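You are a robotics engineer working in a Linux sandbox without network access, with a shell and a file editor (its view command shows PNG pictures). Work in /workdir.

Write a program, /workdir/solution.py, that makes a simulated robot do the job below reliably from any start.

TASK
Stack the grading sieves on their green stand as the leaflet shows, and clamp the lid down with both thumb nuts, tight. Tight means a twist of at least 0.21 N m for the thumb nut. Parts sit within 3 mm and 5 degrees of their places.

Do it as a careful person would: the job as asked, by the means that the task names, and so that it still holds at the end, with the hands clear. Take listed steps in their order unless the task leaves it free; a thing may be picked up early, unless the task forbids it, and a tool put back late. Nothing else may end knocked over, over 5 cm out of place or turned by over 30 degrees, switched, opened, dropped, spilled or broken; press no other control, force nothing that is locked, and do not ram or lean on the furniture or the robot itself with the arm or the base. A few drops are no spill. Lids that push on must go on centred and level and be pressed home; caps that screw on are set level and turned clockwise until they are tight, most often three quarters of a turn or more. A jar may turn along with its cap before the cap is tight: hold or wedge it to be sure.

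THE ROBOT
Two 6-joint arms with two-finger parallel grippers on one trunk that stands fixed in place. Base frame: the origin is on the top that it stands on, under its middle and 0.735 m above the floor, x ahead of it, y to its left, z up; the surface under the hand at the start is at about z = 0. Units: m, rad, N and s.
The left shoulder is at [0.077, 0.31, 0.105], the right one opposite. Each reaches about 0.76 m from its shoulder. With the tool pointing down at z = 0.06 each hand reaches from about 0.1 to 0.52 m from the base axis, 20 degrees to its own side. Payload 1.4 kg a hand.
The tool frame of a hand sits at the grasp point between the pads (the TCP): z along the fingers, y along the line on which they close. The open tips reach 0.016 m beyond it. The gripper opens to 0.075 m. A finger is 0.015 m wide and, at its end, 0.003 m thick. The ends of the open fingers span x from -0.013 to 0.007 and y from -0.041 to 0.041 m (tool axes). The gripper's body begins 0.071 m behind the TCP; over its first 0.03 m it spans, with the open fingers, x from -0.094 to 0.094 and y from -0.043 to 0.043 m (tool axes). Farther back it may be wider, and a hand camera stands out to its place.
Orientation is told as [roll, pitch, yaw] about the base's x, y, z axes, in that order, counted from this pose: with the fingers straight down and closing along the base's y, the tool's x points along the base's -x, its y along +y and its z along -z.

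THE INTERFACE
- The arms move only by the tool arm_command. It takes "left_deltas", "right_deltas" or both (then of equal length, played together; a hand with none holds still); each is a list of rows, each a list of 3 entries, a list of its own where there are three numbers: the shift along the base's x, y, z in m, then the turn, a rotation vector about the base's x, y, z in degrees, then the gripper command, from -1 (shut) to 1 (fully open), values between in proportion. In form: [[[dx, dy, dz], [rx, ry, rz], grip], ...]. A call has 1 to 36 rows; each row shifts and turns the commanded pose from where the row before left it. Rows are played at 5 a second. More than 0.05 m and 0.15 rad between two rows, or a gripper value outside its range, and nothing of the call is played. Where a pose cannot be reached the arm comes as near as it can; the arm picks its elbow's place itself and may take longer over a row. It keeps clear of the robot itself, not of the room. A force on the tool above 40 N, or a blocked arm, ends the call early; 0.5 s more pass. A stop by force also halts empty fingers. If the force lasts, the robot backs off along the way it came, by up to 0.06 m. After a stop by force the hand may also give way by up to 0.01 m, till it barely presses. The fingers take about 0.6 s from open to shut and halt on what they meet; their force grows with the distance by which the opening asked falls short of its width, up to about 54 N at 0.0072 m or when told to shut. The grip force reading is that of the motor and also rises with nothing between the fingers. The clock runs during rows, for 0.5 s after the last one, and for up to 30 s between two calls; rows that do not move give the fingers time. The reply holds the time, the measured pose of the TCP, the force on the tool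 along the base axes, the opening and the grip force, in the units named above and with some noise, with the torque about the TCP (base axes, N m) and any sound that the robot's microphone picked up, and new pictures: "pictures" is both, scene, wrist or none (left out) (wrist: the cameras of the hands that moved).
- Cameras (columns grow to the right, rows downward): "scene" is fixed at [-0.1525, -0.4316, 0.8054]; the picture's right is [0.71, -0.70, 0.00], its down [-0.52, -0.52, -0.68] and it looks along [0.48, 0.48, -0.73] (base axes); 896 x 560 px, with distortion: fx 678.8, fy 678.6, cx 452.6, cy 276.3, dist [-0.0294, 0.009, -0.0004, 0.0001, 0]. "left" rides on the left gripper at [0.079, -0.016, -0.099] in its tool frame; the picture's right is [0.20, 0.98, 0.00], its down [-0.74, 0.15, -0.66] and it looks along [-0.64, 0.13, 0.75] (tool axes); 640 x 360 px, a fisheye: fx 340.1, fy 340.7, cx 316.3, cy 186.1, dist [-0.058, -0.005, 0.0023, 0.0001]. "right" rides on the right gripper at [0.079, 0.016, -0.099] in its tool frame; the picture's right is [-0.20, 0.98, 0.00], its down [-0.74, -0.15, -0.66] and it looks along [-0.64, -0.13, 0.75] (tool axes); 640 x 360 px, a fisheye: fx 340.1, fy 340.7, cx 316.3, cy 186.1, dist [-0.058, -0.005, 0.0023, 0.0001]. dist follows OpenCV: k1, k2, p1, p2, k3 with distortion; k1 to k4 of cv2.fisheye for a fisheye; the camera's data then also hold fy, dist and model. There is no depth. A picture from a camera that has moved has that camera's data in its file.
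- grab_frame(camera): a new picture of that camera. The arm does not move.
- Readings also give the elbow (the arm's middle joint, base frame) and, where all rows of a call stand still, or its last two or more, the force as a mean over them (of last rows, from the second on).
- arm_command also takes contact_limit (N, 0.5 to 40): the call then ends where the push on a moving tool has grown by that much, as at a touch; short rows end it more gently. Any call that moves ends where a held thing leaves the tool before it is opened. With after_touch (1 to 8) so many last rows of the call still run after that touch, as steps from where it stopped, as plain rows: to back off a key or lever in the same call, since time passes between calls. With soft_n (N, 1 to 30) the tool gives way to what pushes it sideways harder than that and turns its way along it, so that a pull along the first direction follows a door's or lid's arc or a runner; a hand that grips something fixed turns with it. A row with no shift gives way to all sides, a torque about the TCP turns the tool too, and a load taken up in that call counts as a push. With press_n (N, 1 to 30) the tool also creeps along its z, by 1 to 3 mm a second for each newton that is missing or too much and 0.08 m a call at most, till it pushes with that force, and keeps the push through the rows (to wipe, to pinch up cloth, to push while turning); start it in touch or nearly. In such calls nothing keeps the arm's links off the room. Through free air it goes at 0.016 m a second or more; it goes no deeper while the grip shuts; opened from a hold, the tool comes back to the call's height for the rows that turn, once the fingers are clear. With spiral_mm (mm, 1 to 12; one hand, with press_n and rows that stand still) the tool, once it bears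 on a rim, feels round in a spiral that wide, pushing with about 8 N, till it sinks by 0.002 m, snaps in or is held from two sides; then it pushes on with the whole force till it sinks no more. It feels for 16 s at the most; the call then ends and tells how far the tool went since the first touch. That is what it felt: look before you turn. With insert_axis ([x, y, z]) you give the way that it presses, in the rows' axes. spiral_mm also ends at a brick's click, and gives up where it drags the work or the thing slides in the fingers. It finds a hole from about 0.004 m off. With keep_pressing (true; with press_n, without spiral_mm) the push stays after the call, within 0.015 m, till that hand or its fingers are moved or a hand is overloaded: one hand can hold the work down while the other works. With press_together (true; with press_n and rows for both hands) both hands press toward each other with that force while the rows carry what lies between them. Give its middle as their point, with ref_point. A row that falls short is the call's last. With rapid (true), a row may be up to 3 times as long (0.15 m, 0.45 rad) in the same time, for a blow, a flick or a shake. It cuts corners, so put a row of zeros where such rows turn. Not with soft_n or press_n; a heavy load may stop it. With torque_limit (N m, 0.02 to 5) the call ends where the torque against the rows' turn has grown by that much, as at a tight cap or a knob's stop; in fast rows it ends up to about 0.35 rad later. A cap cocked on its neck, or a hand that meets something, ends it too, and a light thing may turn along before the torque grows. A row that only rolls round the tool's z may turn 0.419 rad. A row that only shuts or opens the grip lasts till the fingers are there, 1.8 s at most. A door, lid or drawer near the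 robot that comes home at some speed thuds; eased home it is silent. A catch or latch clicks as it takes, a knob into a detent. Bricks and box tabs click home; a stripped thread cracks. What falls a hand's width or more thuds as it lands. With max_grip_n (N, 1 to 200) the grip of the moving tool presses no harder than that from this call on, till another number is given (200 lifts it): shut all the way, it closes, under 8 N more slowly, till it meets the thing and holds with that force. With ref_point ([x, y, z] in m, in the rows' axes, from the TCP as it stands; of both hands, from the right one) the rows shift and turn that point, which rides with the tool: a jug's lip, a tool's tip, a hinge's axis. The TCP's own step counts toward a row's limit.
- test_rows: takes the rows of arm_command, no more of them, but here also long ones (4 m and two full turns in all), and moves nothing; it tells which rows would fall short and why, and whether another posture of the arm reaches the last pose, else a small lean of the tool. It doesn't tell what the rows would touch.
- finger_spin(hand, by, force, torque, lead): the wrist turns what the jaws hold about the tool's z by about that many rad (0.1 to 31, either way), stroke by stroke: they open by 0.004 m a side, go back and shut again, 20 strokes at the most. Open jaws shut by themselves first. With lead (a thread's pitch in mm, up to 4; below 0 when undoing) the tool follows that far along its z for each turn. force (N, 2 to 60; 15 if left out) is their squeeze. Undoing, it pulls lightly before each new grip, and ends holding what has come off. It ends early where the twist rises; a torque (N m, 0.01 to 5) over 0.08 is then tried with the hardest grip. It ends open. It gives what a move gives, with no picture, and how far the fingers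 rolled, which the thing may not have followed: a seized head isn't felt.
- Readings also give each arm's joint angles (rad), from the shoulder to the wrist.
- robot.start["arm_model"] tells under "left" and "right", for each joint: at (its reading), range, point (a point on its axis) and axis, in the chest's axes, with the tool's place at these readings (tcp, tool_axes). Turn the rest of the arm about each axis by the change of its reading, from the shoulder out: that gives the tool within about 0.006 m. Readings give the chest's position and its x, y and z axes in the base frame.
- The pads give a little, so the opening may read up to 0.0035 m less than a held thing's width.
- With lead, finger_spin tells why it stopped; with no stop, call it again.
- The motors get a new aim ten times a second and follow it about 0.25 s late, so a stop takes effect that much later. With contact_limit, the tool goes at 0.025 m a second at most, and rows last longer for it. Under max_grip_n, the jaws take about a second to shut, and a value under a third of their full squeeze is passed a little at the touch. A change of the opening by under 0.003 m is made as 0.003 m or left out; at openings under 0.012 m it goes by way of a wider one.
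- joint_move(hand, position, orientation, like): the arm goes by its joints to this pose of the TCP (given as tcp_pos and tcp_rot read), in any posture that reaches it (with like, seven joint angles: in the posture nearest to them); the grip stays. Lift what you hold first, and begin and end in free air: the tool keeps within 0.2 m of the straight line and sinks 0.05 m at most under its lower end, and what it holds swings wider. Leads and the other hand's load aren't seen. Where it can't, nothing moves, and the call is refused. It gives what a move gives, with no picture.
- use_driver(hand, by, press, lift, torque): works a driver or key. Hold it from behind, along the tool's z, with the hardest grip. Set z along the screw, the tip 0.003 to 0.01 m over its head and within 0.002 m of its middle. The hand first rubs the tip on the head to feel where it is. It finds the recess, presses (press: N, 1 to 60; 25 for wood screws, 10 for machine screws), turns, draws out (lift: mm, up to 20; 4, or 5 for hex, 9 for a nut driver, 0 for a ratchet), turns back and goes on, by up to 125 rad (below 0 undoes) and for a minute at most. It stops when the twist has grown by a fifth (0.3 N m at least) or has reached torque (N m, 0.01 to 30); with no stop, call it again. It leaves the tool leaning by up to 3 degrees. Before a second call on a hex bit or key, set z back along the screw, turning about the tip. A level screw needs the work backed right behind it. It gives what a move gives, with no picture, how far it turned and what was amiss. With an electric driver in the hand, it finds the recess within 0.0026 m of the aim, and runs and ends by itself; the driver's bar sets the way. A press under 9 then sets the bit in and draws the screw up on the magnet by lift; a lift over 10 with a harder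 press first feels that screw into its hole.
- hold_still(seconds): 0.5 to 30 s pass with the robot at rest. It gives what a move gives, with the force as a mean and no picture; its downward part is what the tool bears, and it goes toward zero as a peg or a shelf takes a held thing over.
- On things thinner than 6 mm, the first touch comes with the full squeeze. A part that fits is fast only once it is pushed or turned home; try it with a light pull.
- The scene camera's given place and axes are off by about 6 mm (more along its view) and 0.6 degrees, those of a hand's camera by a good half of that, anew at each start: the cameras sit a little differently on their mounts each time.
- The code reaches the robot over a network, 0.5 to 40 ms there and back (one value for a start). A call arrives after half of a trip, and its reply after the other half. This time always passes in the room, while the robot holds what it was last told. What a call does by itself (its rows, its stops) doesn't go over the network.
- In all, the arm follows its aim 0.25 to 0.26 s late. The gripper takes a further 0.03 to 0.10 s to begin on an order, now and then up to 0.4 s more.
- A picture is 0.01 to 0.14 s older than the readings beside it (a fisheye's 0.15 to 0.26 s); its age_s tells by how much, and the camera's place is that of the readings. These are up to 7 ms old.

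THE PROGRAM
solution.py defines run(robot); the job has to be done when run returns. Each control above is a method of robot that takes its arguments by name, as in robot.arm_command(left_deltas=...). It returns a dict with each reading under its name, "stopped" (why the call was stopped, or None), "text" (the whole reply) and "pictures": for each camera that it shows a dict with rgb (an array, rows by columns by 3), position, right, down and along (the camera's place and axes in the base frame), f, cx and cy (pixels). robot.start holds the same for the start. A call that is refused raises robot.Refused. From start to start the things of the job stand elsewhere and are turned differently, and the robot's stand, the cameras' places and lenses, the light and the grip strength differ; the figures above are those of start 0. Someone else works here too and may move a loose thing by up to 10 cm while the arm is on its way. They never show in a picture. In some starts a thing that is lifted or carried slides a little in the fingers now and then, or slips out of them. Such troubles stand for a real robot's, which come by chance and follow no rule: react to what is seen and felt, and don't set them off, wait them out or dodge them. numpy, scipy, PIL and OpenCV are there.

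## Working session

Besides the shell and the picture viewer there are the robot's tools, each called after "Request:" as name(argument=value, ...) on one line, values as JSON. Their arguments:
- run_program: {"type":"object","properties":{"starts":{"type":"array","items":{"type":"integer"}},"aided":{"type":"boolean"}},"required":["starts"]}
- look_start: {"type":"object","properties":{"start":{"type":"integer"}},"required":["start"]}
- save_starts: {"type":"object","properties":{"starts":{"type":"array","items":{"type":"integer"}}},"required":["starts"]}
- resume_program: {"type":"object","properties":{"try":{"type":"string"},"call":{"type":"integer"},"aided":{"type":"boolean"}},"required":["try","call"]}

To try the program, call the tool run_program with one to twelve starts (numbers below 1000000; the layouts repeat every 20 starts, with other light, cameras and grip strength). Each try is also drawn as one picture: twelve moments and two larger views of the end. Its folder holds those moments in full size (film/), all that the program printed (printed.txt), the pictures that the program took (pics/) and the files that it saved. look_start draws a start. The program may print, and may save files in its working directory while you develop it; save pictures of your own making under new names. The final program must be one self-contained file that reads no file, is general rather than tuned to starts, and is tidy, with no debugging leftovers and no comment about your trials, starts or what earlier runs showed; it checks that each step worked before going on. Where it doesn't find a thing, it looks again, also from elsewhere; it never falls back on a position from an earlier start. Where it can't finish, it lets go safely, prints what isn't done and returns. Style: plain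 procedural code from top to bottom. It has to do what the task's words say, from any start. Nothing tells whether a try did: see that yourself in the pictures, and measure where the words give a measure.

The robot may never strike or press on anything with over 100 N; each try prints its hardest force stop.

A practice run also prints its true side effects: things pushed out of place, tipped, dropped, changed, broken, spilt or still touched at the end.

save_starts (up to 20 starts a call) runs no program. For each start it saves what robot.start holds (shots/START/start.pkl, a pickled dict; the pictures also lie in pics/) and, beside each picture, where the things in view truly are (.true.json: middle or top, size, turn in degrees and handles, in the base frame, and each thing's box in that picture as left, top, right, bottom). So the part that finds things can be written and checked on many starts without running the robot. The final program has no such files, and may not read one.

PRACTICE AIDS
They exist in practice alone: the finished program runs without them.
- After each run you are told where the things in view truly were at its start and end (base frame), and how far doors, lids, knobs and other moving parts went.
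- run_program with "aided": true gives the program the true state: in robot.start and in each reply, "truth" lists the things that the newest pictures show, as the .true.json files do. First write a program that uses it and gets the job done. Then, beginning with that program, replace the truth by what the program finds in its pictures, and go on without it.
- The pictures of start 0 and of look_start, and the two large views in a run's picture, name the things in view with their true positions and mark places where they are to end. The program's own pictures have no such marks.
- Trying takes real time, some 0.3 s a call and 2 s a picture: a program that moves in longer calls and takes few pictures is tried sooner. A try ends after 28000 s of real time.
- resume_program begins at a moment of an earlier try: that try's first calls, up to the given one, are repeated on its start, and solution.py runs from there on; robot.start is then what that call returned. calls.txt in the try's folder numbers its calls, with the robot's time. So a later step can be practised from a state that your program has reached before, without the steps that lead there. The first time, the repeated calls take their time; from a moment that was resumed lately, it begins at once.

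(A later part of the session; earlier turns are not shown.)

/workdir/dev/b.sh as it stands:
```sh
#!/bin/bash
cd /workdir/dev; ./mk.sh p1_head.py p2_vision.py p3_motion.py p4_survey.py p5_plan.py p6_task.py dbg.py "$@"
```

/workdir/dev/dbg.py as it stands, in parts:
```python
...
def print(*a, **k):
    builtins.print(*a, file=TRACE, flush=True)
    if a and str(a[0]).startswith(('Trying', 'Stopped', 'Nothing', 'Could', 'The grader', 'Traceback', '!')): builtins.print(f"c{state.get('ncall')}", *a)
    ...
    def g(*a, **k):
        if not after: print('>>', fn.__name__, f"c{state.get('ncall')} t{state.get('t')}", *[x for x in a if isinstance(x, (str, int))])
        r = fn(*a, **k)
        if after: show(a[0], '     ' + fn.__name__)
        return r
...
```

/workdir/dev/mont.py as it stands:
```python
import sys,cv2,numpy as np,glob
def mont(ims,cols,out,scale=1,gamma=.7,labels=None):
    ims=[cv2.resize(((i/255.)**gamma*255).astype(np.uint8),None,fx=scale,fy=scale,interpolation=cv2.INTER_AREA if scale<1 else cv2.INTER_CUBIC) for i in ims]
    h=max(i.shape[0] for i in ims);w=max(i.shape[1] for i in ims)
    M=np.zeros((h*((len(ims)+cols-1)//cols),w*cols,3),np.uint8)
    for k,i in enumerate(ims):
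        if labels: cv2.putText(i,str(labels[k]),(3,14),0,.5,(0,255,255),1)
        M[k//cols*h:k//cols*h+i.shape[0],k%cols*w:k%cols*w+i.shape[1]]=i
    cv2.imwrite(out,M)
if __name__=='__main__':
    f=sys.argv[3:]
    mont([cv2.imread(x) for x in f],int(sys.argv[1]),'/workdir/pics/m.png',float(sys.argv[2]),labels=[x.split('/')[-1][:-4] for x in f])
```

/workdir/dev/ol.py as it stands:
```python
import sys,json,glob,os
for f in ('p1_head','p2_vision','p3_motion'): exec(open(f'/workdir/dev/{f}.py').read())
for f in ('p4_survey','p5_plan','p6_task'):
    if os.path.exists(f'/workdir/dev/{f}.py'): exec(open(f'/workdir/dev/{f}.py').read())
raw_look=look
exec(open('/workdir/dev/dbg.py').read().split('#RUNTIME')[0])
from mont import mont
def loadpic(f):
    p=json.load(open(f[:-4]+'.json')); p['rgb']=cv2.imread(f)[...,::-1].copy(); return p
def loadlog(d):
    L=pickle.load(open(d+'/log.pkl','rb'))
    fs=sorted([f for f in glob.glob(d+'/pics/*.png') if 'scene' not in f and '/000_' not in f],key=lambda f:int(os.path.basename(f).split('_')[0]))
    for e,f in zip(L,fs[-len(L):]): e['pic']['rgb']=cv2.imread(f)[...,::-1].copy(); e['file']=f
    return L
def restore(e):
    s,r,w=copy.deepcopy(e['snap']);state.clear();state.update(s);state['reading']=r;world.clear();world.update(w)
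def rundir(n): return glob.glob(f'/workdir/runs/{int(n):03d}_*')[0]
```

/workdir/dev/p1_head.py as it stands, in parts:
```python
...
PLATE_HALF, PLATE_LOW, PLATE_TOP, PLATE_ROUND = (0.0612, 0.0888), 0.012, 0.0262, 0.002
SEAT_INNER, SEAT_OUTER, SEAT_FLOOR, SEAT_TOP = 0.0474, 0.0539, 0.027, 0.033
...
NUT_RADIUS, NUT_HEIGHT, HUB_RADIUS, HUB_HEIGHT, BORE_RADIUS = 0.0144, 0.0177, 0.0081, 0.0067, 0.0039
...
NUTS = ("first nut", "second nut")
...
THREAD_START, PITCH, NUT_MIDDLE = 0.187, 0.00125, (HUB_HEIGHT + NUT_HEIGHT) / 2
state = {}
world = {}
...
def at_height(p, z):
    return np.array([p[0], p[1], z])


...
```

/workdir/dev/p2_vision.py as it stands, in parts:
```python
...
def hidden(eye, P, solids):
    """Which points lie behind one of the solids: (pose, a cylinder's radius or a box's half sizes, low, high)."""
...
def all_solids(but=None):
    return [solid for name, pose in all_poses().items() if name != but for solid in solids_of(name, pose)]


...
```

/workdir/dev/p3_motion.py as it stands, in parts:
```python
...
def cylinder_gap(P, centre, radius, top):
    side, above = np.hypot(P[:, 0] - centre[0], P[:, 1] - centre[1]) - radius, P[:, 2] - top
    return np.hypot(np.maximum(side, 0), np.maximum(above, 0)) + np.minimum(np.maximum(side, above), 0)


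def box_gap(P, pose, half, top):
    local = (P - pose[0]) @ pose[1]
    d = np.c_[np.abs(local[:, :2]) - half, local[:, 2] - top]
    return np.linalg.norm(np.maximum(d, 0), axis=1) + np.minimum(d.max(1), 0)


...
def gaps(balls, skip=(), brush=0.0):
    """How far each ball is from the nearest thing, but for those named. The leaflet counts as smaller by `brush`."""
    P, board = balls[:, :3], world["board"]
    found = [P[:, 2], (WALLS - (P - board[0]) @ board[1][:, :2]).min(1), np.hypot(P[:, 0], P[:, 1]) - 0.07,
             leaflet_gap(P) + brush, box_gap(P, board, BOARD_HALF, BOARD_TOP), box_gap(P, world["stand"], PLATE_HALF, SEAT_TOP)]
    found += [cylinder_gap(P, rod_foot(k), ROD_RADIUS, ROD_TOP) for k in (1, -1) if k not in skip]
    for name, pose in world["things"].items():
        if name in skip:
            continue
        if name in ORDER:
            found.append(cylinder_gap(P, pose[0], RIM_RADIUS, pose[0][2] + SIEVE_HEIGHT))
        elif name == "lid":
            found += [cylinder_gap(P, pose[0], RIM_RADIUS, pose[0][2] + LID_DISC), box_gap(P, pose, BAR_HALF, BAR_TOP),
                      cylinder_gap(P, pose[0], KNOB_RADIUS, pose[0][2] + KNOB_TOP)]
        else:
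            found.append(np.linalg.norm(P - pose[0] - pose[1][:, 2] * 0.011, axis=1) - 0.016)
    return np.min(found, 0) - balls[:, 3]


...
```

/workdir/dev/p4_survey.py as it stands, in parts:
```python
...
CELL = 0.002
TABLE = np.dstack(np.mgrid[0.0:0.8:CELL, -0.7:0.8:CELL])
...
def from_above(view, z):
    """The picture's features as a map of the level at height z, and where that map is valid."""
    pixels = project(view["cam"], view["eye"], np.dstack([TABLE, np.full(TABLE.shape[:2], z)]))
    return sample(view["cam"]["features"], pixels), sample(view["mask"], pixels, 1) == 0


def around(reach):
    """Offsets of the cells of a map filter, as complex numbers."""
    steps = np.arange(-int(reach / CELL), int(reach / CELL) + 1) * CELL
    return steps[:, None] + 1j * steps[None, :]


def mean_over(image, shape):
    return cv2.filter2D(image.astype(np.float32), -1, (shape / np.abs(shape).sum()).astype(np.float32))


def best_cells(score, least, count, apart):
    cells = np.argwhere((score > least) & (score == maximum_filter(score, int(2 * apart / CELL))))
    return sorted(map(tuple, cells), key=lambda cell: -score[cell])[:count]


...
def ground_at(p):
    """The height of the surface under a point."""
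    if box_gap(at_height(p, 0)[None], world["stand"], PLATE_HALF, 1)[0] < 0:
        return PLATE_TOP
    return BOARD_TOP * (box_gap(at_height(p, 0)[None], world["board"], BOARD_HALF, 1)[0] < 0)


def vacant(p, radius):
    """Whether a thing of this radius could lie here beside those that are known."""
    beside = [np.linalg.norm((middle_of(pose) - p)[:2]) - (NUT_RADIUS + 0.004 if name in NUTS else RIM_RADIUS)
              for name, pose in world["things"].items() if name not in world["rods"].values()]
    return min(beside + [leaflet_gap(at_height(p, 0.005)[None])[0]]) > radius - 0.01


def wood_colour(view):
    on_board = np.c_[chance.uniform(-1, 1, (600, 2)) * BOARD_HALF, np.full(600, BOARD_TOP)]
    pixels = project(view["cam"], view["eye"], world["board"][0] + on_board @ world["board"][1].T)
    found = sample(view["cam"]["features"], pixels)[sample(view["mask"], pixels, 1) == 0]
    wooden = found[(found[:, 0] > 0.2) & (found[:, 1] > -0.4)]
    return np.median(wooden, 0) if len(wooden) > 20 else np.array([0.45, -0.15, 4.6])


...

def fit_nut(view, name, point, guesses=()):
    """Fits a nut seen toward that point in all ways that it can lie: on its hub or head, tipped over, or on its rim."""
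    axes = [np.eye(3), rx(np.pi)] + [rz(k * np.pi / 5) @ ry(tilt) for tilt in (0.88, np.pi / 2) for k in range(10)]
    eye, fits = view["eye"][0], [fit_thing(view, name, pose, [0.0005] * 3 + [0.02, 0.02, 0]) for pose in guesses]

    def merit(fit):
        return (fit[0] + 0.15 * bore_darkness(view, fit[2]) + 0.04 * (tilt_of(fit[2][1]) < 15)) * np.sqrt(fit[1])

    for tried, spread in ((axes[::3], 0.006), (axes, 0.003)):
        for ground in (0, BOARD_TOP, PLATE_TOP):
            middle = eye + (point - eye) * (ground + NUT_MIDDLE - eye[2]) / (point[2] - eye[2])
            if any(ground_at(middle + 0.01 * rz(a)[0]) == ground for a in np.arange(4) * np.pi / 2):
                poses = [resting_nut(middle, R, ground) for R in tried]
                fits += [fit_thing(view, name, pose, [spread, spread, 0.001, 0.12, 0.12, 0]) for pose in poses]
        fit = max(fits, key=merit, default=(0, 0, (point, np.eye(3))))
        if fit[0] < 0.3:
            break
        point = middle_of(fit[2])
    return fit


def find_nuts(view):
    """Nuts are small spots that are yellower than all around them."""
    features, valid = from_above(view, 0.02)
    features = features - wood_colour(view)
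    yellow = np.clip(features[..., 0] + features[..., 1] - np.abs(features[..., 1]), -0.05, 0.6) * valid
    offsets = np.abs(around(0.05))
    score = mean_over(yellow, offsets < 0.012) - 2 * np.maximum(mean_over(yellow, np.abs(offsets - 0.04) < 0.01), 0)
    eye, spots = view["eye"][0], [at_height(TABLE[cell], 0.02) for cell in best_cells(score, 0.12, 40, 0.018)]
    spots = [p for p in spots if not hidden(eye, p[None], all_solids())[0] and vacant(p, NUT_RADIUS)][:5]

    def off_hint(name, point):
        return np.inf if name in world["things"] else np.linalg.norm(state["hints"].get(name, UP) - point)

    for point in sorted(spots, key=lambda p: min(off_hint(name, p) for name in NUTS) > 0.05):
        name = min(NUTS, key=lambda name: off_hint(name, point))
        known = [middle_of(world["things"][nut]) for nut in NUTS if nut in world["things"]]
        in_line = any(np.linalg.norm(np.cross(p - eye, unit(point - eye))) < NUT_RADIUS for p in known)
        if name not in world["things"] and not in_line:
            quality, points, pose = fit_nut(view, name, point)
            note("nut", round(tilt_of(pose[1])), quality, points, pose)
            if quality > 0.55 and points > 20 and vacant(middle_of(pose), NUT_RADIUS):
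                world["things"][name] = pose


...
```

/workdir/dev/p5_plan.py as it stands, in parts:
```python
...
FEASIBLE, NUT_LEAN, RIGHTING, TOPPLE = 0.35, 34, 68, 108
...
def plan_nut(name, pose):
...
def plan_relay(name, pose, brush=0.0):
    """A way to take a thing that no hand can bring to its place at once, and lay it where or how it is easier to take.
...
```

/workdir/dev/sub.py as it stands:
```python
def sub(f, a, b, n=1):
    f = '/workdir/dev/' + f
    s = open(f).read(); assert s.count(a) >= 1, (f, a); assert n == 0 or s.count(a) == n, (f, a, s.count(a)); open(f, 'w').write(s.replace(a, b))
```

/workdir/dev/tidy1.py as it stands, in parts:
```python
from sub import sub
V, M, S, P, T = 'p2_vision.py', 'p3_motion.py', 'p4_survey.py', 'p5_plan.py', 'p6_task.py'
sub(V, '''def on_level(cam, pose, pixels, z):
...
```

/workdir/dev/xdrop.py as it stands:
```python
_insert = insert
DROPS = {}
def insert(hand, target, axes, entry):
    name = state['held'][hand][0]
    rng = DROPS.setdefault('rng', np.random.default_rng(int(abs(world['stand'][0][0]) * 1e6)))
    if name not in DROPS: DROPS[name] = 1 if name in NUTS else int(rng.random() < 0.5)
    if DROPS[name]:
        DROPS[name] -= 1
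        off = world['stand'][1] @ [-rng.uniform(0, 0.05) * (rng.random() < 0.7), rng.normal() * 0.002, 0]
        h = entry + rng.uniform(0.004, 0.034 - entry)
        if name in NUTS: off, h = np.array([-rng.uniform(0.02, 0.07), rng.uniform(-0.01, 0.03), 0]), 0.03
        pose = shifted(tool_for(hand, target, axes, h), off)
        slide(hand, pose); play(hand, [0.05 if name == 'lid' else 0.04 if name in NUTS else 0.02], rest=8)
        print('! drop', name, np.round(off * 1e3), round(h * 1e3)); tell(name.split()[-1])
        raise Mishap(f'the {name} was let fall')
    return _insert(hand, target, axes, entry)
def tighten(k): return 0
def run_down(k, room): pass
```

View /workdir/pics/m.png

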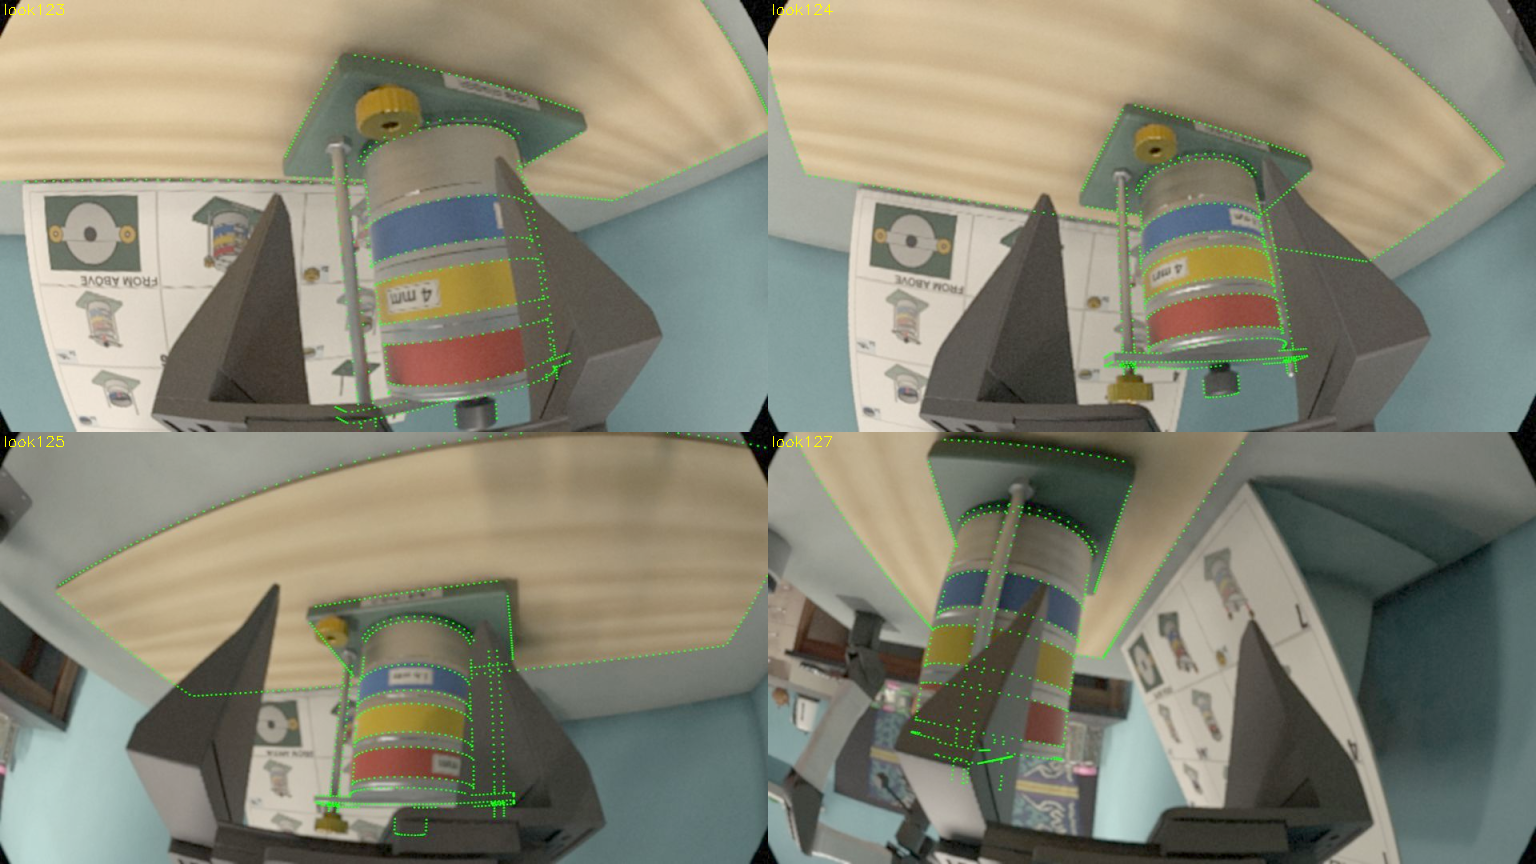

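```bash
cd /workdir/dev; cp p4_survey.py keep/p4_survey_v5.py; for f in p1_head p2_vision p3_motion p5_plan p6_task; do cp $f.py keep/${f}_v5.py; done
python3 - <<'E'
from sub import sub
sub('p4_survey.py', '''def fit_nut(view, name, point, guesses=()):''', '''def toward(eye, point, z):
    """Where the line of sight to the point has that height."""
    return eye + (point - eye) * (z - eye[2]) / (point[2] - eye[2])


def fit_nut(view, name, point, guesses=()):''')
sub('p4_survey.py', '''            middle = eye + (point - eye) * (ground + NUT_MIDDLE - eye[2]) / (point[2] - eye[2])
''', '''            middle = toward(eye, point, ground + NUT_MIDDLE)
''')
sub('p4_survey.py', '''    spots = [p for p in spots if not hidden(''', '''    raised = [toward(eye, p, PLATE_TOP + NUT_MIDDLE) for p in spots]
    spots = [high if ground_at(high) == PLATE_TOP else low for low, high in zip(spots, raised)]
    spots = [p for p in spots if not hidden(''')
E
cat > t_plate.py <<'E'
exec(open('ol.py').read())
import time
for s in sys.argv[1:]:
    L=loadlog(glob.glob('/workdir/runs/052_start'+s)[0]); n=0
    for i,e in enumerate(L):
        restore(e)
        lost=[p for p in NUTS if p in state['hints'] and not any(h and h[0]==p for h in state['held'].values()) and p not in world['things']]
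        if not lost or e['free'] or len(world['rods'])<1: continue
        name=lost[0]; n+=1
        if n>8: break
        v=raw_look(e['hand'],None,e['pic'])
        got=[]
        note=lambda *a: got.append(a)
        find_nuts(v)
        print(s,i,name,[('%.2f'%g[2],g[3],np.round(g[4][0]*1e3),g[1]) for g in got],'FOUND' if name in world['things'] else '',flush=True)
        if name in world['things'] and n<3:
            note=lambda *a: None
            t=time.time(); p=plan_nut(name,world['things'][name]); print('    plan',round(p['rating'],2),p.get('hand'),time.time()-t)
            if p['rating']<FEASIBLE:
                p=plan_relay(name,world['things'][name]); print('    relay',round(p['rating'],2),p.get('hand'),time.time()-t)
E
python3 t_plate.py 574 575 578 579 580 581
```

```text
574 124 second nut [('0.80', 74, array([341.,  30.,  27.]), 3)] FOUND
    plan 0.05 left 0.15483593940734863
    relay -1 None 1.898566484451294
574 125 second nut [('0.83', 61, array([341.,  30.,  26.]), 3)] FOUND
    plan 0.05 left 0.12974882125854492
    relay -1 None 1.8390686511993408
574 126 second nut [('0.69', 35, array([331.,  22.,  26.]), 7)] FOUND
574 127 second nut [('0.53', 18, array([  84., -635.,   18.]), 179)] 
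574 128 second nut [('0.82', 66, array([342.,  30.,  26.]), 1)] FOUND
574 129 second nut [('0.76', 70, array([341.,  30.,  27.]), 3)] FOUND
574 130 second nut [] 
574 131 second nut [('0.67', 41, array([343.,  28.,  26.]), 4)] FOUND
575 88 second nut [('0.78', 46, array([304.,  80.,  27.]), 3)] FOUND
    plan -0.02 left 0.15399479866027832
    relay -1 None 2.020388603210449
575 89 second nut [('0.81', 55, array([304.,  81.,  26.]), 3)] FOUND
    plan -0.0 left 0.14629650115966797
    relay -1 None 1.9356091022491455
575 90 second nut [('0.81', 58, array([304.,  81.,  27.]), 6)] FOUND
575 91 second nut [('0.75', 73, array([304.,  81.,  26.]), 3)] FOUND
575 92 second nut [('0.86', 72, array([303.,  81.,  27.]), 3)] FOUND
575 93 second nut [('0.72', 53, array([301.,  81.,  27.]), 2)] FOUND
575 94 second nut [] 
575 95 second nut [('0.81', 45, array([304.,  78.,  27.]), 5)] FOUND
580 99 second nut [('0.79', 70, array([349.,  36.,  26.]), 1)] FOUND
    plan 0.03 left 0.197798490524292
    relay -1 None 1.904322862625122
580 100 second nut [('0.84', 58, array([348.,  36.,  26.]), 1)] FOUND
    plan 0.04 left 0.1486060619354248
    relay -1 None 2.035599946975708
580 101 second nut [] 
580 102 second nut [('0.78', 45, array([348.,  35.,  26.]), 7)] FOUND
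580 103 second nut [('0.74', 60, array([350.,  37.,  26.]), 3)] FOUND
580 104 second nut [('0.77', 56, array([351.,  37.,  26.]), 4)] FOUND
580 105 second nut [] 
580 106 second nut [('0.76', 38, array([350.,  34.,  26.]), 4)] FOUND
581 108 second nut [('0.81', 72, array([288.,  88.,  26.]), 2)] FOUND
    plan -0.0 left 0.1589815616607666
    relay -1 None 2.0799055099487305
581 109 second nut [('0.83', 70, array([289.,  90.,  27.]), 7)] FOUND
    plan 0.02 left 0.15793895721435547
    relay -1 None 2.031066656112671
581 110 second nut [('0.83', 71, array([287.,  88.,  27.]), 4)] FOUND
581 112 second nut [] 
581 113 second nut [('0.82', 65, array([287.,  88.,  27.]), 2)] FOUND
581 114 second nut [('0.84', 68, array([286.,  89.,  26.]), 4)] FOUND
581 116 second nut [] 
581 117 second nut [('0.75', 72, array([288.,  90.,  27.]), 8)] FOUND
```

```bash
cd /workdir/dev; python3 - <<'E'
from sub import sub
sub('p3_motion.py', '''box_gap(P, world["stand"], PLATE_HALF, SEAT_TOP)]
''', '''box_gap(P, world["stand"], PLATE_HALF, PLATE_TOP),
             cylinder_gap(P, world["stand"][0], SEAT_OUTER, SEAT_TOP)]
''')
E
sed -i 's/if n>8: break/if n>2: break/' t_plate.py; python3 t_plate.py 574 575 578 579 580 581
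```

```text
574 124 second nut [('0.80', 74, array([341.,  30.,  27.]), 3)] FOUND
    plan 0.09 left 0.14945077896118164
    relay 1.61 left 1.9286246299743652
574 125 second nut [('0.83', 61, array([341.,  30.,  26.]), 3)] FOUND
    plan 0.05 left 0.12452006340026855
    relay 1.61 left 1.447582721710205
575 88 second nut [('0.78', 46, array([304.,  80.,  27.]), 3)] FOUND
    plan -0.02 left 0.17000603675842285
    relay 1.61 left 1.3917737007141113
575 89 second nut [('0.81', 55, array([304.,  81.,  26.]), 3)] FOUND
    plan -0.0 left 0.17914080619812012
    relay 1.61 left 1.2986540794372559
580 99 second nut [('0.79', 70, array([349.,  36.,  26.]), 1)] FOUND
    plan 0.03 left 0.1892709732055664
    relay 1.54 left 1.3932912349700928
580 100 second nut [('0.84', 58, array([349.,  36.,  26.]), 1)] FOUND
    plan 0.04 left 0.14760732650756836
    relay 1.56 left 1.2770805358886719
581 108 second nut [('0.81', 72, array([288.,  88.,  26.]), 1)] FOUND
    plan -0.0 left 0.1477956771850586
    relay 1.6 left 1.210059642791748
581 109 second nut [('0.83', 70, array([289.,  90.,  27.]), 7)] FOUND
    plan 0.16 left 0.14513325691223145
    relay 1.46 left 1.6796648502349854
```

```bash
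cd /workdir/dev; sed 's/int(rng.random() < 0.5)/0/' xdrop.py > xdropn.py; ./b.sh xdropn.py
```

```text
(no output)
```

Request:
run_program(starts=[574,575,578,579,580,581], aided=true)

```text
start 574: the program ran to its end; ended at 1393 s after 929 calls; force stops 0; side effects: sieve nut1 was dropped, not set down; sieve nut0 was dropped, not set down; picture: runs/053_start574/film.png
truly, at the start (base frame, m): catch pan middle [0.281, -0.074, 0.03], turned -90.0 degrees; fine sieve middle [0.366, 0.436, 0.03], turned -30.0 degrees; medium sieve middle [0.266, -0.246, 0.03], turned -107.0 degrees; coarse sieve middle [0.281, 0.266, 0.03], turned -90.0 degrees; clamp lid middle [0.441, -0.109, 0.03], turned -78.0 degrees; thumb nut middle [0.366, 0.333, 0.018], turned 51.0 degrees; thumb nut middle [0.497, 0.266, 0.018], turned 80.0 degrees; sieve stand middle [0.391, 0.096, 0.101], turned -90.0 degrees; sieve work board middle [0.351, 0.096, 0.005], turned -90.0 degrees; sieve leaflet middle [0.616, -0.024, 0.133], turned -90.0 degrees
truly, at the end (base frame, m): catch pan middle [0.392, 0.096, 0.048], turned -72.0 degrees; fine sieve middle [0.392, 0.096, 0.082], turned -76.0 degrees; medium sieve middle [0.392, 0.096, 0.116], turned -24.0 degrees; coarse sieve middle [0.391, 0.096, 0.15], turned -153.0 degrees; clamp lid middle [0.391, 0.097, 0.183], turned -91.0 degrees; thumb nut middle [0.344, 0.184, 0.036], turned 38.0 degrees; thumb nut middle [0.391, 0.026, 0.196], turned 52.0 degrees
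c76 Trying again: the fine is not where it was.
c254 ! drop first nut [-63.  16.   0.] 30
c254 Trying again: the first nut was let fall.
c283 Trying again: the right arm did not get there (stopped in row 9 (right hand): the held thing left the tool; the commanded pose is now the measured one).
c370 Trying again: the left arm has no free way to [0.392 0.023 0.238].
c436 Trying again: the hand met something on its way to the first nut.
c536 ! drop second nut [-50.  19.   0.] 30
c536 Trying again: the second nut was let fall.
c558 Trying again: the second nut is not where it was.
c563 Trying again: the second nut is not where it was.
c567 Trying again: the second nut is not where it was.
c573 Trying again: the second nut is not where it was.
c585 Trying again: the second nut is not where it was.
c606 Trying again: the second nut is not where it was.
c611 Trying again: the second nut is not where it was.
c624 Trying again: the second nut is not where it was.
c637 Trying again: the second nut is not where it was.
c647 Trying again: the second nut is not where it was.
c658 Trying again: the second nut is not where it was.
c670 Trying again: the second nut is not where it was.
c678 Trying again: the second nut is not where it was.
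c686 Trying again: the second nut is not where it was.
c697 Trying again: the second nut is not where it was.
c701 Trying again: the second nut is not where it was.
c710 Trying again: the second nut is not where it was.
c714 Trying again: the second nut is not where it was.
c716 Trying again: the second nut is not where it was.
c726 Stopped because the second nut is not where it was. Not done: clamp the lid with both nuts.
c726 ! calls 726 looks 175 real 1497 s

start 575: the program ran to its end; ended at 1267 s after 695 calls; force stops 0; side effects: sieve nut0 on the floor; picture: runs/053_start575/film.png
truly, at the start (base frame, m): catch pan middle [0.231, -0.024, 0.03], turned -90.0 degrees; fine sieve middle [0.396, 0.502, 0.03], turned 169.0 degrees; medium sieve middle [0.236, -0.2, 0.03], turned 171.0 degrees; coarse sieve middle [0.233, 0.332, 0.03], turned 120.0 degrees; clamp lid middle [0.391, -0.059, 0.03], turned -78.0 degrees; thumb nut middle [0.247, 0.438, 0.018], turned 172.0 degrees; thumb nut middle [0.376, 0.301, 0.018], turned -90.0 degrees; sieve leaflet middle [0.574, 0.021, 0.133], turned -91.0 degrees; sieve work board middle [0.301, 0.146, 0.005], turned -90.0 degrees; sieve stand middle [0.341, 0.146, 0.101], turned -90.0 degrees
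truly, at the end (base frame, m): catch pan middle [0.342, 0.146, 0.048], turned -79.0 degrees; fine sieve middle [0.342, 0.147, 0.082], turned 37.0 degrees; medium sieve middle [0.342, 0.146, 0.116], turned -142.0 degrees; coarse sieve middle [0.342, 0.146, 0.15], turned 48.0 degrees; clamp lid middle [0.341, 0.146, 0.183], turned -90.0 degrees; thumb nut middle [0.341, 0.076, 0.196], turned -171.0 degrees; sieve work board middle [0.301, 0.146, 0.005], turned -90.0 degrees; sieve stand middle [0.341, 0.146, 0.101], turned -90.0 degrees
c198 ! drop first nut [-31.  19.   0.] 30
c198 Trying again: the first nut was let fall.
c250 Trying again: the first nut is nowhere to be seen.
c337 Trying again: the second nut is nowhere to be seen.
c388 Trying again: the second nut is nowhere to be seen.
c439 Trying again: the second nut is nowhere to be seen.
c485 Trying again: the second nut is nowhere to be seen.
c533 Stopped because the second nut is nowhere to be seen. Not done: clamp the lid with both nuts.
c533 ! calls 533 looks 154 real 1171 s

start 578: the program ran to its end; ended at 935 s after 687 calls; force stops 0; side effects: sieve nut1 was dropped, not set down; sieve nut0 was dropped, not set down; picture: runs/053_start578/film.png
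truly, at the start (base frame, m): catch pan middle [0.231, -0.124, 0.03], turned -90.0 degrees; fine sieve middle [0.256, 0.404, 0.03], turned -165.0 degrees; medium sieve middle [0.219, -0.269, 0.03], turned -165.0 degrees; coarse sieve middle [0.231, 0.216, 0.03], turned -90.0 degrees; clamp lid middle [0.391, -0.159, 0.03], turned -78.0 degrees; thumb nut middle [0.406, 0.378, 0.018], turned 24.0 degrees; thumb nut middle [0.461, 0.218, 0.01], turned 117.0 degrees; sieve stand middle [0.341, 0.046, 0.101], turned -90.0 degrees; sieve leaflet middle [0.566, -0.074, 0.133], turned -90.0 degrees; sieve work board middle [0.301, 0.046, 0.005], turned -90.0 degrees
truly, at the end (base frame, m): catch pan middle [0.342, 0.045, 0.048], turned -49.0 degrees; fine sieve middle [0.342, 0.046, 0.082], turned 9.0 degrees; medium sieve middle [0.341, 0.046, 0.116], turned -53.0 degrees; coarse sieve middle [0.341, 0.046, 0.15], turned -171.0 degrees; clamp lid middle [0.34, 0.046, 0.183], turned -90.0 degrees; thumb nut middle [0.341, -0.024, 0.196], turned 76.0 degrees; thumb nut middle [0.341, 0.116, 0.196], turned 142.0 degrees
c216 Trying again: the right arm did not get there (stopped in row 6 (right hand): the held thing left the tool; the commanded pose is now the measured one).
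c230 Trying again: the right arm did not get there (stopped in row 4 (right hand): the held thing left the tool; the commanded pose is now the measured one).
c291 ! drop first nut [-22.  -2.   0.] 30
c291 Trying again: the first nut was let fall.
c375 Trying again: the left arm did not get there (stopped in row 5 (left hand): the held thing left the tool; the commanded pose is now the measured one).
c428 ! drop second nut [-67.  17.   0.] 30
c428 Trying again: the second nut was let fall.
c457 Trying again: the left arm did not get there (stopped in row 4 (left hand): the held thing left the tool; the commanded pose is now the measured one).
c505 Trying again: the second nut is not where it was.
c565 The grader is stacked and both nuts are tight.
c565 ! calls 565 looks 113 real 1073 s

start 579: the program ran to its end; ended at 1213 s after 624 calls; force stops 0; side effects: none; picture: runs/053_start579/film.png
truly, at the start (base frame, m): catch pan middle [0.281, -0.074, 0.03], turned -90.0 degrees; fine sieve middle [0.295, 0.422, 0.03], turned -92.0 degrees; medium sieve middle [0.272, -0.252, 0.03], turned 20.0 degrees; coarse sieve middle [0.326, 0.287, 0.03], turned -128.0 degrees; clamp lid middle [0.441, -0.109, 0.03], turned -78.0 degrees; thumb nut middle [0.476, 0.38, 0.018], turned 126.0 degrees; thumb nut middle [0.458, 0.238, 0.018], turned -76.0 degrees; sieve leaflet middle [0.623, -0.015, 0.133], turned -92.0 degrees; sieve work board middle [0.351, 0.096, 0.005], turned -90.0 degrees; sieve stand middle [0.391, 0.096, 0.101], turned -90.0 degrees
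truly, at the end (base frame, m): catch pan middle [0.392, 0.096, 0.048], turned -65.0 degrees; fine sieve middle [0.392, 0.096, 0.082], turned -163.0 degrees; medium sieve middle [0.392, 0.096, 0.116], turned 123.0 degrees; coarse sieve middle [0.392, 0.096, 0.15], turned -120.0 degrees; clamp lid middle [0.391, 0.096, 0.183], turned -90.0 degrees; thumb nut middle [0.476, 0.38, 0.018], turned 126.0 degrees; thumb nut middle [0.335, 0.051, 0.036], turned -86.0 degrees
c199 Trying again: the left arm did not get there (stopped in row 6 (left hand): the held thing left the tool; the commanded pose is now the measured one).
c221 ! drop first nut [-56.  24.   0.] 30
c221 Trying again: the first nut was let fall.
c226 Trying again: the first nut is not where it was.
c237 Trying again: the first nut is not where it was.
c249 Trying again: the first nut is not where it was.
c262 Trying again: the first nut is not where it was.
c273 Trying again: the first nut is not where it was.
c285 Trying again: the first nut is not where it was.
c299 Trying again: the first nut is not where it was.
c310 Trying again: the first nut is not where it was.
c322 Trying again: the first nut is not where it was.
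c333 Trying again: the first nut is not where it was.
c343 Trying again: the first nut is not where it was.
c354 Trying again: the first nut is not where it was.
c365 Trying again: the first nut is not where it was.
c374 Trying again: the first nut is not where it was.
c384 Trying again: the first nut is not where it was.
c395 Trying again: the first nut is not where it was.
c399 Trying again: the first nut is not where it was.
c409 Trying again: the first nut is not where it was.
c420 Trying again: the first nut is not where it was.
c432 Trying again: the first nut is not where it was.
c439 Trying again: the first nut is not where it was.
c450 Trying again: the first nut is not where it was.
c464 Stopped because the first nut is not where it was. Not done: clamp the lid with both nuts.
c464 ! calls 464 looks 134 real 1138 s

start 580: the program ran to its end; ended at 647 s after 493 calls; force stops 0; side effects: sieve nut0 was dropped, not set down; sieve nut1 was dropped, not set down; picture: runs/053_start580/film.png
truly, at the start (base frame, m): catch pan middle [0.281, -0.074, 0.03], turned -90.0 degrees; fine sieve middle [0.303, 0.426, 0.03], turned 32.0 degrees; medium sieve middle [0.337, -0.286, 0.03], turned 20.0 degrees; coarse sieve middle [0.281, 0.266, 0.03], turned -90.0 degrees; clamp lid middle [0.441, -0.109, 0.03], turned -78.0 degrees; thumb nut middle [0.488, 0.386, 0.018], turned 18.0 degrees; thumb nut middle [0.389, 0.248, 0.018], turned -149.0 degrees; sieve work board middle [0.351, 0.096, 0.005], turned -90.0 degrees; sieve stand middle [0.391, 0.096, 0.101], turned -90.0 degrees; sieve leaflet middle [0.626, 0.029, 0.133], turned -89.0 degrees
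truly, at the end (base frame, m): catch pan middle [0.39, 0.096, 0.048], turned -62.0 degrees; fine sieve middle [0.39, 0.095, 0.082], turned -69.0 degrees; medium sieve middle [0.391, 0.096, 0.116], turned 41.0 degrees; coarse sieve middle [0.391, 0.096, 0.15], turned -165.0 degrees; clamp lid middle [0.391, 0.097, 0.183], turned -90.0 degrees; thumb nut middle [0.391, 0.166, 0.196], turned 65.0 degrees; thumb nut middle [0.391, 0.026, 0.196], turned -47.0 degrees
c211 ! drop first nut [-22.  -2.   0.] 30
c211 Trying again: the first nut was let fall.
c313 ! drop second nut [-51.  -8.   0.] 30
c313 Trying again: the second nut was let fall.
c403 The grader is stacked and both nuts are tight.
c403 ! calls 403 looks 85 real 765 s

start 581: the program ran to its end; ended at 723 s after 519 calls; force stops 0; side effects: sieve nut1 was dropped, not set down; sieve nut0 was dropped, not set down; picture: runs/053_start581/film.png
truly, at the start (base frame, m): catch pan middle [0.231, -0.024, 0.03], turned -90.0 degrees; fine sieve middle [0.251, 0.475, 0.03], turned 134.0 degrees; medium sieve middle [0.219, -0.218, 0.03], turned 130.0 degrees; coarse sieve middle [0.231, 0.316, 0.03], turned -90.0 degrees; clamp lid middle [0.391, -0.059, 0.03], turned -78.0 degrees; thumb nut middle [0.236, 0.17, 0.018], turned -46.0 degrees; thumb nut middle [0.459, 0.309, 0.014], turned 84.0 degrees; sieve stand middle [0.341, 0.146, 0.101], turned -90.0 degrees; sieve work board middle [0.301, 0.146, 0.005], turned -90.0 degrees; sieve leaflet middle [0.571, 0.015, 0.133], turned -90.0 degrees
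truly, at the end (base frame, m): catch pan middle [0.342, 0.146, 0.048], turned -76.0 degrees; fine sieve middle [0.341, 0.146, 0.082], turned -57.0 degrees; medium sieve middle [0.34, 0.146, 0.116], turned 113.0 degrees; coarse sieve middle [0.341, 0.146, 0.15], turned -99.0 degrees; clamp lid middle [0.341, 0.146, 0.183], turned -89.0 degrees; thumb nut middle [0.341, 0.076, 0.196], turned 69.0 degrees; thumb nut middle [0.341, 0.216, 0.196], turned 50.0 degrees; sieve work board middle [0.301, 0.146, 0.005], turned -90.0 degrees; sieve stand middle [0.341, 0.146, 0.101], turned -90.0 degrees
c199 ! drop first nut [-22.   6.   0.] 30
c199 Trying again: the first nut was let fall.
c331 ! drop second nut [-41.  30.   0.] 30
c331 Trying again: the second nut was let fall.
c335 Trying again: no hand can take the second nut as it lies.
c338 Trying again: no hand can take the second nut as it lies.
c424 The grader is stacked and both nuts are tight.
c424 ! calls 424 looks 88 real 792 s
```

```bash
cd /workdir/runs; grep -n -A40 "drop first" 053_start579/trace.txt | cut -c1-230 | grep -v "^[0-9]*->> \(recover\|start_nut\|find\)"; echo; grep -n -A60 "drop second" 053_start574/trace.txt | cut -c1-230| grep -v "^[0-9]*->> \(recover\|start_nut\|find\)"
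```

```text
138:! drop first nut [-56.  24.   0.] 30
139-   TRUE thumb nut [0.476, 0.38, 0.018] yaw 126.0 tilt 0 [0.009, 0.027]
140-   TRUE thumb nut [0.335, 0.051, 0.036] yaw -86.0 tilt 0 [0.027, 0.045]
141-Trying again: the first nut was let fall.
145-   nut 1 0.76 36 [343.8  60.2  26.2]<yaw -0 tilt 1>
146->> study_nut c223 t356.6 first nut
147->> look_at c223 t356.6
148-   look50 c226 r ok d [ 2.1 -1.7 -2.2] [-0.7 -0.2  0.4] sd [0.3 0.3 0.1] board:76/0.89 plate:89/0.83 seat:15/0.93 rods:43/1.00 pan:28/0.79 fine:38/0.97 medium:38/1.00 coarse:18/1.00
149-Trying again: the first nut is not where it was.
153->> look_at c226 t371.9
154-   look51 c229 r ok d [ 1.7  0.9 -1.1] [0.3 0.2 0.2] sd [0.3 0.3 0.2] board:96/1.00 plate:85/0.94 seat:20/0.55 rods:40/0.82 tips:26/0.77 pan:36/0.92 fine:59/0.76 medium:59/0.71 coarse:56/0.86 lid:93/0.84
155->> look_at c229 t377.1
156-   look52 c232 l ok d [-1.5  0.7  0.7] [-0.  -0.1  0.1] sd [0.4 0.4 0.3] board:118/0.99 plate:88/0.98 seat:14/1.00 rods:51/0.94 tips:2/1.00 pan:23/0.96 fine:36/0.94 medium:34/0.97 coarse:32/0.97 lid:17/0.94
157->> look_at c232 t388.3
158-   look53 c235 r ok d [1.1 0.6 3.2] [ 0.4  0.6 -0.5] sd [0.2 0.3 0.2] board:96/0.98 plate:80/0.89 seat:20/0.80 rods:30/0.87 pan:36/0.81 fine:54/0.91 medium:47/0.81 coarse:30/0.87 lid:9/1.00
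159-   nut 4 0.77 70 [342.1  60.   26.5]<yaw -0 tilt 4>
160->> study_nut c235 t400.9 first nut
161->> look_at c235 t400.9
162-   look54 c237 r ok d [-1.6  1.2 -0.9] [-0.  -0.   0.2] sd [0.3 0.2 0.1] board:75/0.92 plate:88/0.85 seat:15/0.93 rods:39/1.00 pan:24/0.79 fine:40/0.97 medium:39/1.00 coarse:20/1.00
163-Trying again: the first nut is not where it was.
167->> look_at c237 t410.8
168-   look55 c240 l ok d [ 1.  -0.7  0.3] [ 0. -0.  0.] sd [0.3 0.2 0.2] board:100/0.97 plate:92/0.92 seat:20/0.90 rods:79/0.95 tips:8/1.00 pan:36/0.75 fine:57/0.84 medium:40/0.90 coarse:28/0.79 lid:54/0.87
169->> look_at c240 t424.0
170-   look56 c242 l ok d [-1.5 -0.4 -0.3] [ 0.1 -0.   0.1] sd [0.4 0.3 0.3] board:114/0.98 plate:89/0.76 seat:20/0.90 rods:72/0.83 tips:5/0.80 pan:36/0.94 fine:47/0.81 medium:25/0.88 coarse:23/0.74 lid:17/0.82
171->> look_at c242 t426.9
172-   look57 c246 r ok d [0.1 0.5 0.4] [-0.   0.1  0.1] sd [0.2 0.3 0.2] board:95/0.98 plate:80/0.89 seat:20/0.60 rods:28/0.79 pan:36/0.81 fine:53/0.92 medium:45/0.84 coarse:27/0.93 lid:10/1.00
173-   nut 4 0.85 69 [341.6  61.3  25.9]<yaw -0 tilt 4>
174->> study_nut c246 t441.1 first nut
175->> look_at c246 t441.1
176-   look58 c249 r ok d [ 1.  -1.2 -0.3] [-0.  -0.1 -0.1] sd [0.3 0.2 0.1] board:78/0.88 plate:88/0.83 seat:15/0.67 rods:42/0.98 pan:27/0.74 fine:39/0.97 medium:40/1.00 coarse:20/1.00
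177-Trying again: the first nut is not where it was.

309:! drop second nut [-50.  19.   0.] 30
310-   TRUE thumb nut [0.344, 0.184, 0.036] yaw 38.0 tilt 0 [0.027, 0.045]
311-   TRUE thumb nut [0.391, 0.026, 0.196] yaw 52.0 tilt 0 [0.187, 0.205]
312-Trying again: the second nut was let fall.
316->> look_at c536 t873.4
317-   look102 c538 l ok d [-0.1  1.  -0.4] [ 0.1  0.1 -0.1] sd [0.5 0.3 0.3] board:119/0.99 plate:77/0.75 seat:15/0.33 rods:40/1.00 tips:4/1.00 pan:24/0.96 fine:40/0.80 medium:40/0.82 coarse:35/0.80
318->> look_at c538 t878.2
319-   look103 c540 l ok d [-0.6  0.8  0.1] [-0.1 -0.2  0.3] sd [0.4 0.4 0.4] board:118/0.99 plate:89/0.83 seat:16/0.69 rods:50/0.90 pan:22/0.86 fine:34/0.88 medium:32/0.91 coarse:24/1.00
320->> look_at c540 t881.2
321-   look104 c542 l ok d [-1.2  0.7  0.2] [-0.3 -0.2 -0.3] sd [0.3 0.5 0.3] board:91/0.92 plate:90/0.81 seat:20/0.65 rods:60/0.92 tips:12/1.00 pan:36/0.97 fine:58/0.88 medium:56/0.95 coarse:44/0.98 lid:110/0.92
322->> look_at c542 t885.4
323-   look105 c544 l ok d [0.8 1.1 0.3] [0.  0.  0.1] sd [0.2 0.4 0.2] board:97/0.98 plate:81/0.63 seat:20/0.35 rods:27/0.81 pan:36/0.86 fine:54/0.78 medium:45/0.91 coarse:27/0.52 lid:10/0.80
324->> look_at c544 t892.4
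325-   look106 c547 l ok d [ 0.7  0.8 -0.2] [-0.1  0.2 -0. ] sd [0.4 0.3 0.1] board:64/0.97 plate:26/0.54 seat:6/0.50 rods:40/0.97 tips:17/0.94 pan:14/0.93 fine:39/0.69 medium:40/0.80 coarse:26/0.77 lid:85/0.85
326->> look_at c547 t899.0
327-   look107 c550 l ok d [ 0.8 -2.1 -1.4] [-0.  -0.1  0.4] sd [0.4 0.5 0.4] board:70/0.99 plate:29/0.86 seat:4/0.75 rods:20/0.75 pan:11/0.64 fine:27/0.44 medium:25/0.80 coarse:16/0.50 lid:10/0.80
328->> look_at c550 t908.3
329-   look108 c553 r ok d [-0.9 -0.4 -0.4] [-0.1 -0.1 -0.1] sd [0.4 0.5 0.6] board:142/0.99 plate:53/0.96 seat:15/0.60 rods:40/0.93 tips:4/0.75 pan:22/1.00 fine:41/0.95 medium:40/0.90 coarse:37/1.00 lid:6/0.50
330->> look_at c553 t921.0
331-   look109 c555 r ok d [1.1 0.  2.2] [-0.1  0.   0.2] sd [0.4 0.4 0.3] board:66/0.95 plate:82/0.98 seat:20/0.60 rods:40/0.97 tips:18/0.56 pan:36/0.86 fine:60/0.87 medium:53/0.92 coarse:40/0.85 lid:87/0.75
332-   nut 3 0.78 42 [346.3 180.7  26.2]<yaw -0 tilt 3>
333->> study_nut c555 t925.1 second nut
334->> look_at c555 t925.1
335-   look110 c558 l ok d [ 0.5  1.5 -0.3] [-0.  -0.1  0.1] sd [0.4 0.2 0.2] board:81/0.94 plate:80/0.59 seat:20/0.85 rods:46/0.96 pan:36/0.94 fine:48/0.79 medium:26/0.96 coarse:11/0.82 lid:2/1.00
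336-Trying again: the second nut is not where it was.
340->> look_at c558 t935.6
341-   look111 c561 l ok d [ 0.6 -0.2 -0. ] [ 0.1 -0.1  0.1] sd [0.3 0.3 0.3] board:109/0.99 plate:92/0.85 seat:20/0.75 rods:64/0.89 tips:6/1.00 pan:36/0.83 fine:49/0.76 medium:30/0.83 coarse:25/0.84 lid:8/1.00
342-   nut 4 0.76 70 [347.8 181.3  26. ]<yaw -0 tilt 4>
343->> study_nut c561 t939.8 second nut
344->> look_at c561 t939.8
345-   look112 c563 l ok d [-0.5 -0.3  0.3] [ 0.  -0.   0.1] sd [0.4 0.2 0.2] board:102/0.96 plate:86/0.66 seat:20/0.70 rods:32/1.00 pan:36/1.00 fine:35/0.89 medium:33/0.97 coarse:2/0.50
346-Trying again: the second nut is not where it was.
350->> look_at c563 t945.0
351-   look113 c565 l ok d [-0.5 -0.8 -0.6] [ 0.4 -0.1  0.1] sd [0.3 0.4 0.3] board:118/0.94 plate:88/0.72 seat:20/0.75 rods:74/0.89 tips:8/0.62 pan:36/1.00 fine:48/0.79 medium:32/0.75 coarse:22/0.73 lid:23/1.00
352-   nut 5 0.79 69 [347.6 180.5  26.1]<yaw -0 tilt 5>
353->> study_nut c565 t949.4 second nut
354->> look_at c565 t949.4
355-   look114 c567 l ok d [-0.   0.9  0.3] [-0.1  0.   0. ] sd [0.3 0.3 0.2] board:93/0.99 plate:80/0.70 seat:17/0.65 rods:33/0.88 pan:24/1.00 fine:41/0.90 medium:41/0.83 coarse:1/1.00
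356-Trying again: the second nut is not where it was.
360->> look_at c567 t955.6
361-   look115 c569 l ok d [0.2 0.4 0. ] [-0.1  0.   0.1] sd [0.4 0.2 0.3] board:118/0.99 plate:80/0.79 seat:15/0.67 rods:40/1.00 tips:3/1.00 pan:24/0.96 fine:40/0.88 medium:40/0.82 coarse:34/0.79
362->> look_at c569 t958.8
363-   look116 c571 l ok d [-1.2 -0.4 -0.6] [ 0.1 -0.  -0.1] sd [0.3 0.4 0.4] board:138/0.99 plate:81/0.81 seat:17/0.88 rods:36/0.81 pan:27/0.81 fine:45/0.91 medium:42/0.86 coarse:31/0.87
364-   nut 4 0.80 56 [345.4 182.   26.4]<yaw -0 tilt 4>
365->> study_nut c571 t962.0 second nut
366->> look_at c571 t962.0
367-   look117 c573 l ok d [ 0.2 -0.6  0.1] [-0.  -0.1  0.1] sd [0.3 0.2 0.2] board:103/0.95 plate:87/0.64 seat:20/0.75 rods:32/1.00 pan:36/1.00 fine:36/0.86 medium:32/1.00 coarse:1/1.00
368-Trying again: the second nut is not where it was.
```

```bash
cd /workdir/dev; cat > t_plate2.py <<'E'
exec(open('ol.py').read())
fs=[]
for s,idx,tp in (('579',(50,51,52,54,55),(342,60.5)),('574',(102,103,104,105,110,112),(346.5,181))):
    L=loadlog(glob.glob('/workdir/runs/053_start'+s)[0])
    for i in idx:
        e=L[i]; restore(e)
        view=raw_look(e['hand'],None,e['pic'])
        for n in NUTS:
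            if n not in world['rods'].values() and n in world['things'] and world['things'][n][0][2]>0.02: del world['things'][n]
        features, valid = from_above(view, 0.02)
        features = features - wood_colour(view)
        yellow = np.clip(features[..., 0] + features[..., 1] - np.abs(features[..., 1]), -0.05, 0.6) * valid
        offsets = np.abs(around(0.05))
        a=mean_over(yellow, offsets < 0.012); b=2 * np.maximum(mean_over(yellow, np.abs(offsets - 0.04) < 0.01), 0)
        eye=view['eye'][0]; true=np.r_[np.array(tp)*1e-3,0.038]; low=toward(eye,true,0.02)
        c=tuple(np.round((low[:2]-TABLE[0,0])/CELL).astype(int))
        score=a-b
        cells=best_cells(score,0.12,40,0.018)
        near=[x for x in cells if np.hypot(*(np.array(x)-c))<10]
        info=''
        for x in near:
            p=at_height(TABLE[x],0.02); h=toward(eye,p,PLATE_TOP+NUT_MIDDLE)
            info+=f' cell#{cells.index(x)} high {np.round(h*1e3)} ground {ground_at(h)} hid {hidden(eye,h[None],all_solids())[0]} vac {vacant(h,NUT_RADIUS)}'
        print(s,i,'a %.2f b %.2f'%(a[c],b[c]),info)
        fs.append(e['file'])
mont(fs,4,0.6) if 0 else None
print(*fs)
E
python3 t_plate2.py
```

```text
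579 50 a 0.47 b 0.00  cell#0 high [330.  57.  38.] ground 0.009 hid False vac True
579 51 a 0.48 b 0.00  cell#0 high [336.  49.  38.] ground 0.009 hid False vac True
579 52 a 0.53 b 0.00  cell#0 high [335.  66.  38.] ground 0.009 hid False vac True
579 54 a 0.49 b 0.00  cell#0 high [331.  58.  38.] ground 0.009 hid False vac True
579 55 a 0.54 b 0.00  cell#0 high [337.  65.  38.] ground 0.009 hid False vac True
574 102 a 0.52 b 0.00  cell#0 high [338. 186.  38.] ground 0.009 hid False vac True
574 103 a 0.55 b 0.00  cell#0 high [338. 184.  38.] ground 0.009 hid False vac True
574 104 a 0.54 b 0.00  cell#0 high [338. 183.  38.] ground 0.009 hid False vac True
574 105 a 0.49 b 0.00  cell#0 high [350. 190.  38.] ground 0.009 hid False vac True
574 110 a 0.51 b 0.00  cell#0 high [338. 184.  38.] ground 0.009 hid False vac True
574 112 a 0.51 b 0.00  cell#0 high [339. 186.  38.] ground 0.009 hid False vac True
/workdir/runs/053_start579/pics/317_right.png /workdir/runs/053_start579/pics/322_right.png /workdir/runs/053_start579/pics/326_left.png /workdir/runs/053_start579/pics/334_right.png /workdir/runs/053_start579/pics/339_left.png /workdir/runs/053_start574/pics/700_left.png /workdir/runs/053_start574/pics/703_left.png /workdir/runs/053_start574/pics/706_left.png /workdir/runs/053_start574/pics/709_left.png /workdir/runs/053_start574/pics/729_left.png /workdir/runs/053_start574/pics/737_left.png
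```

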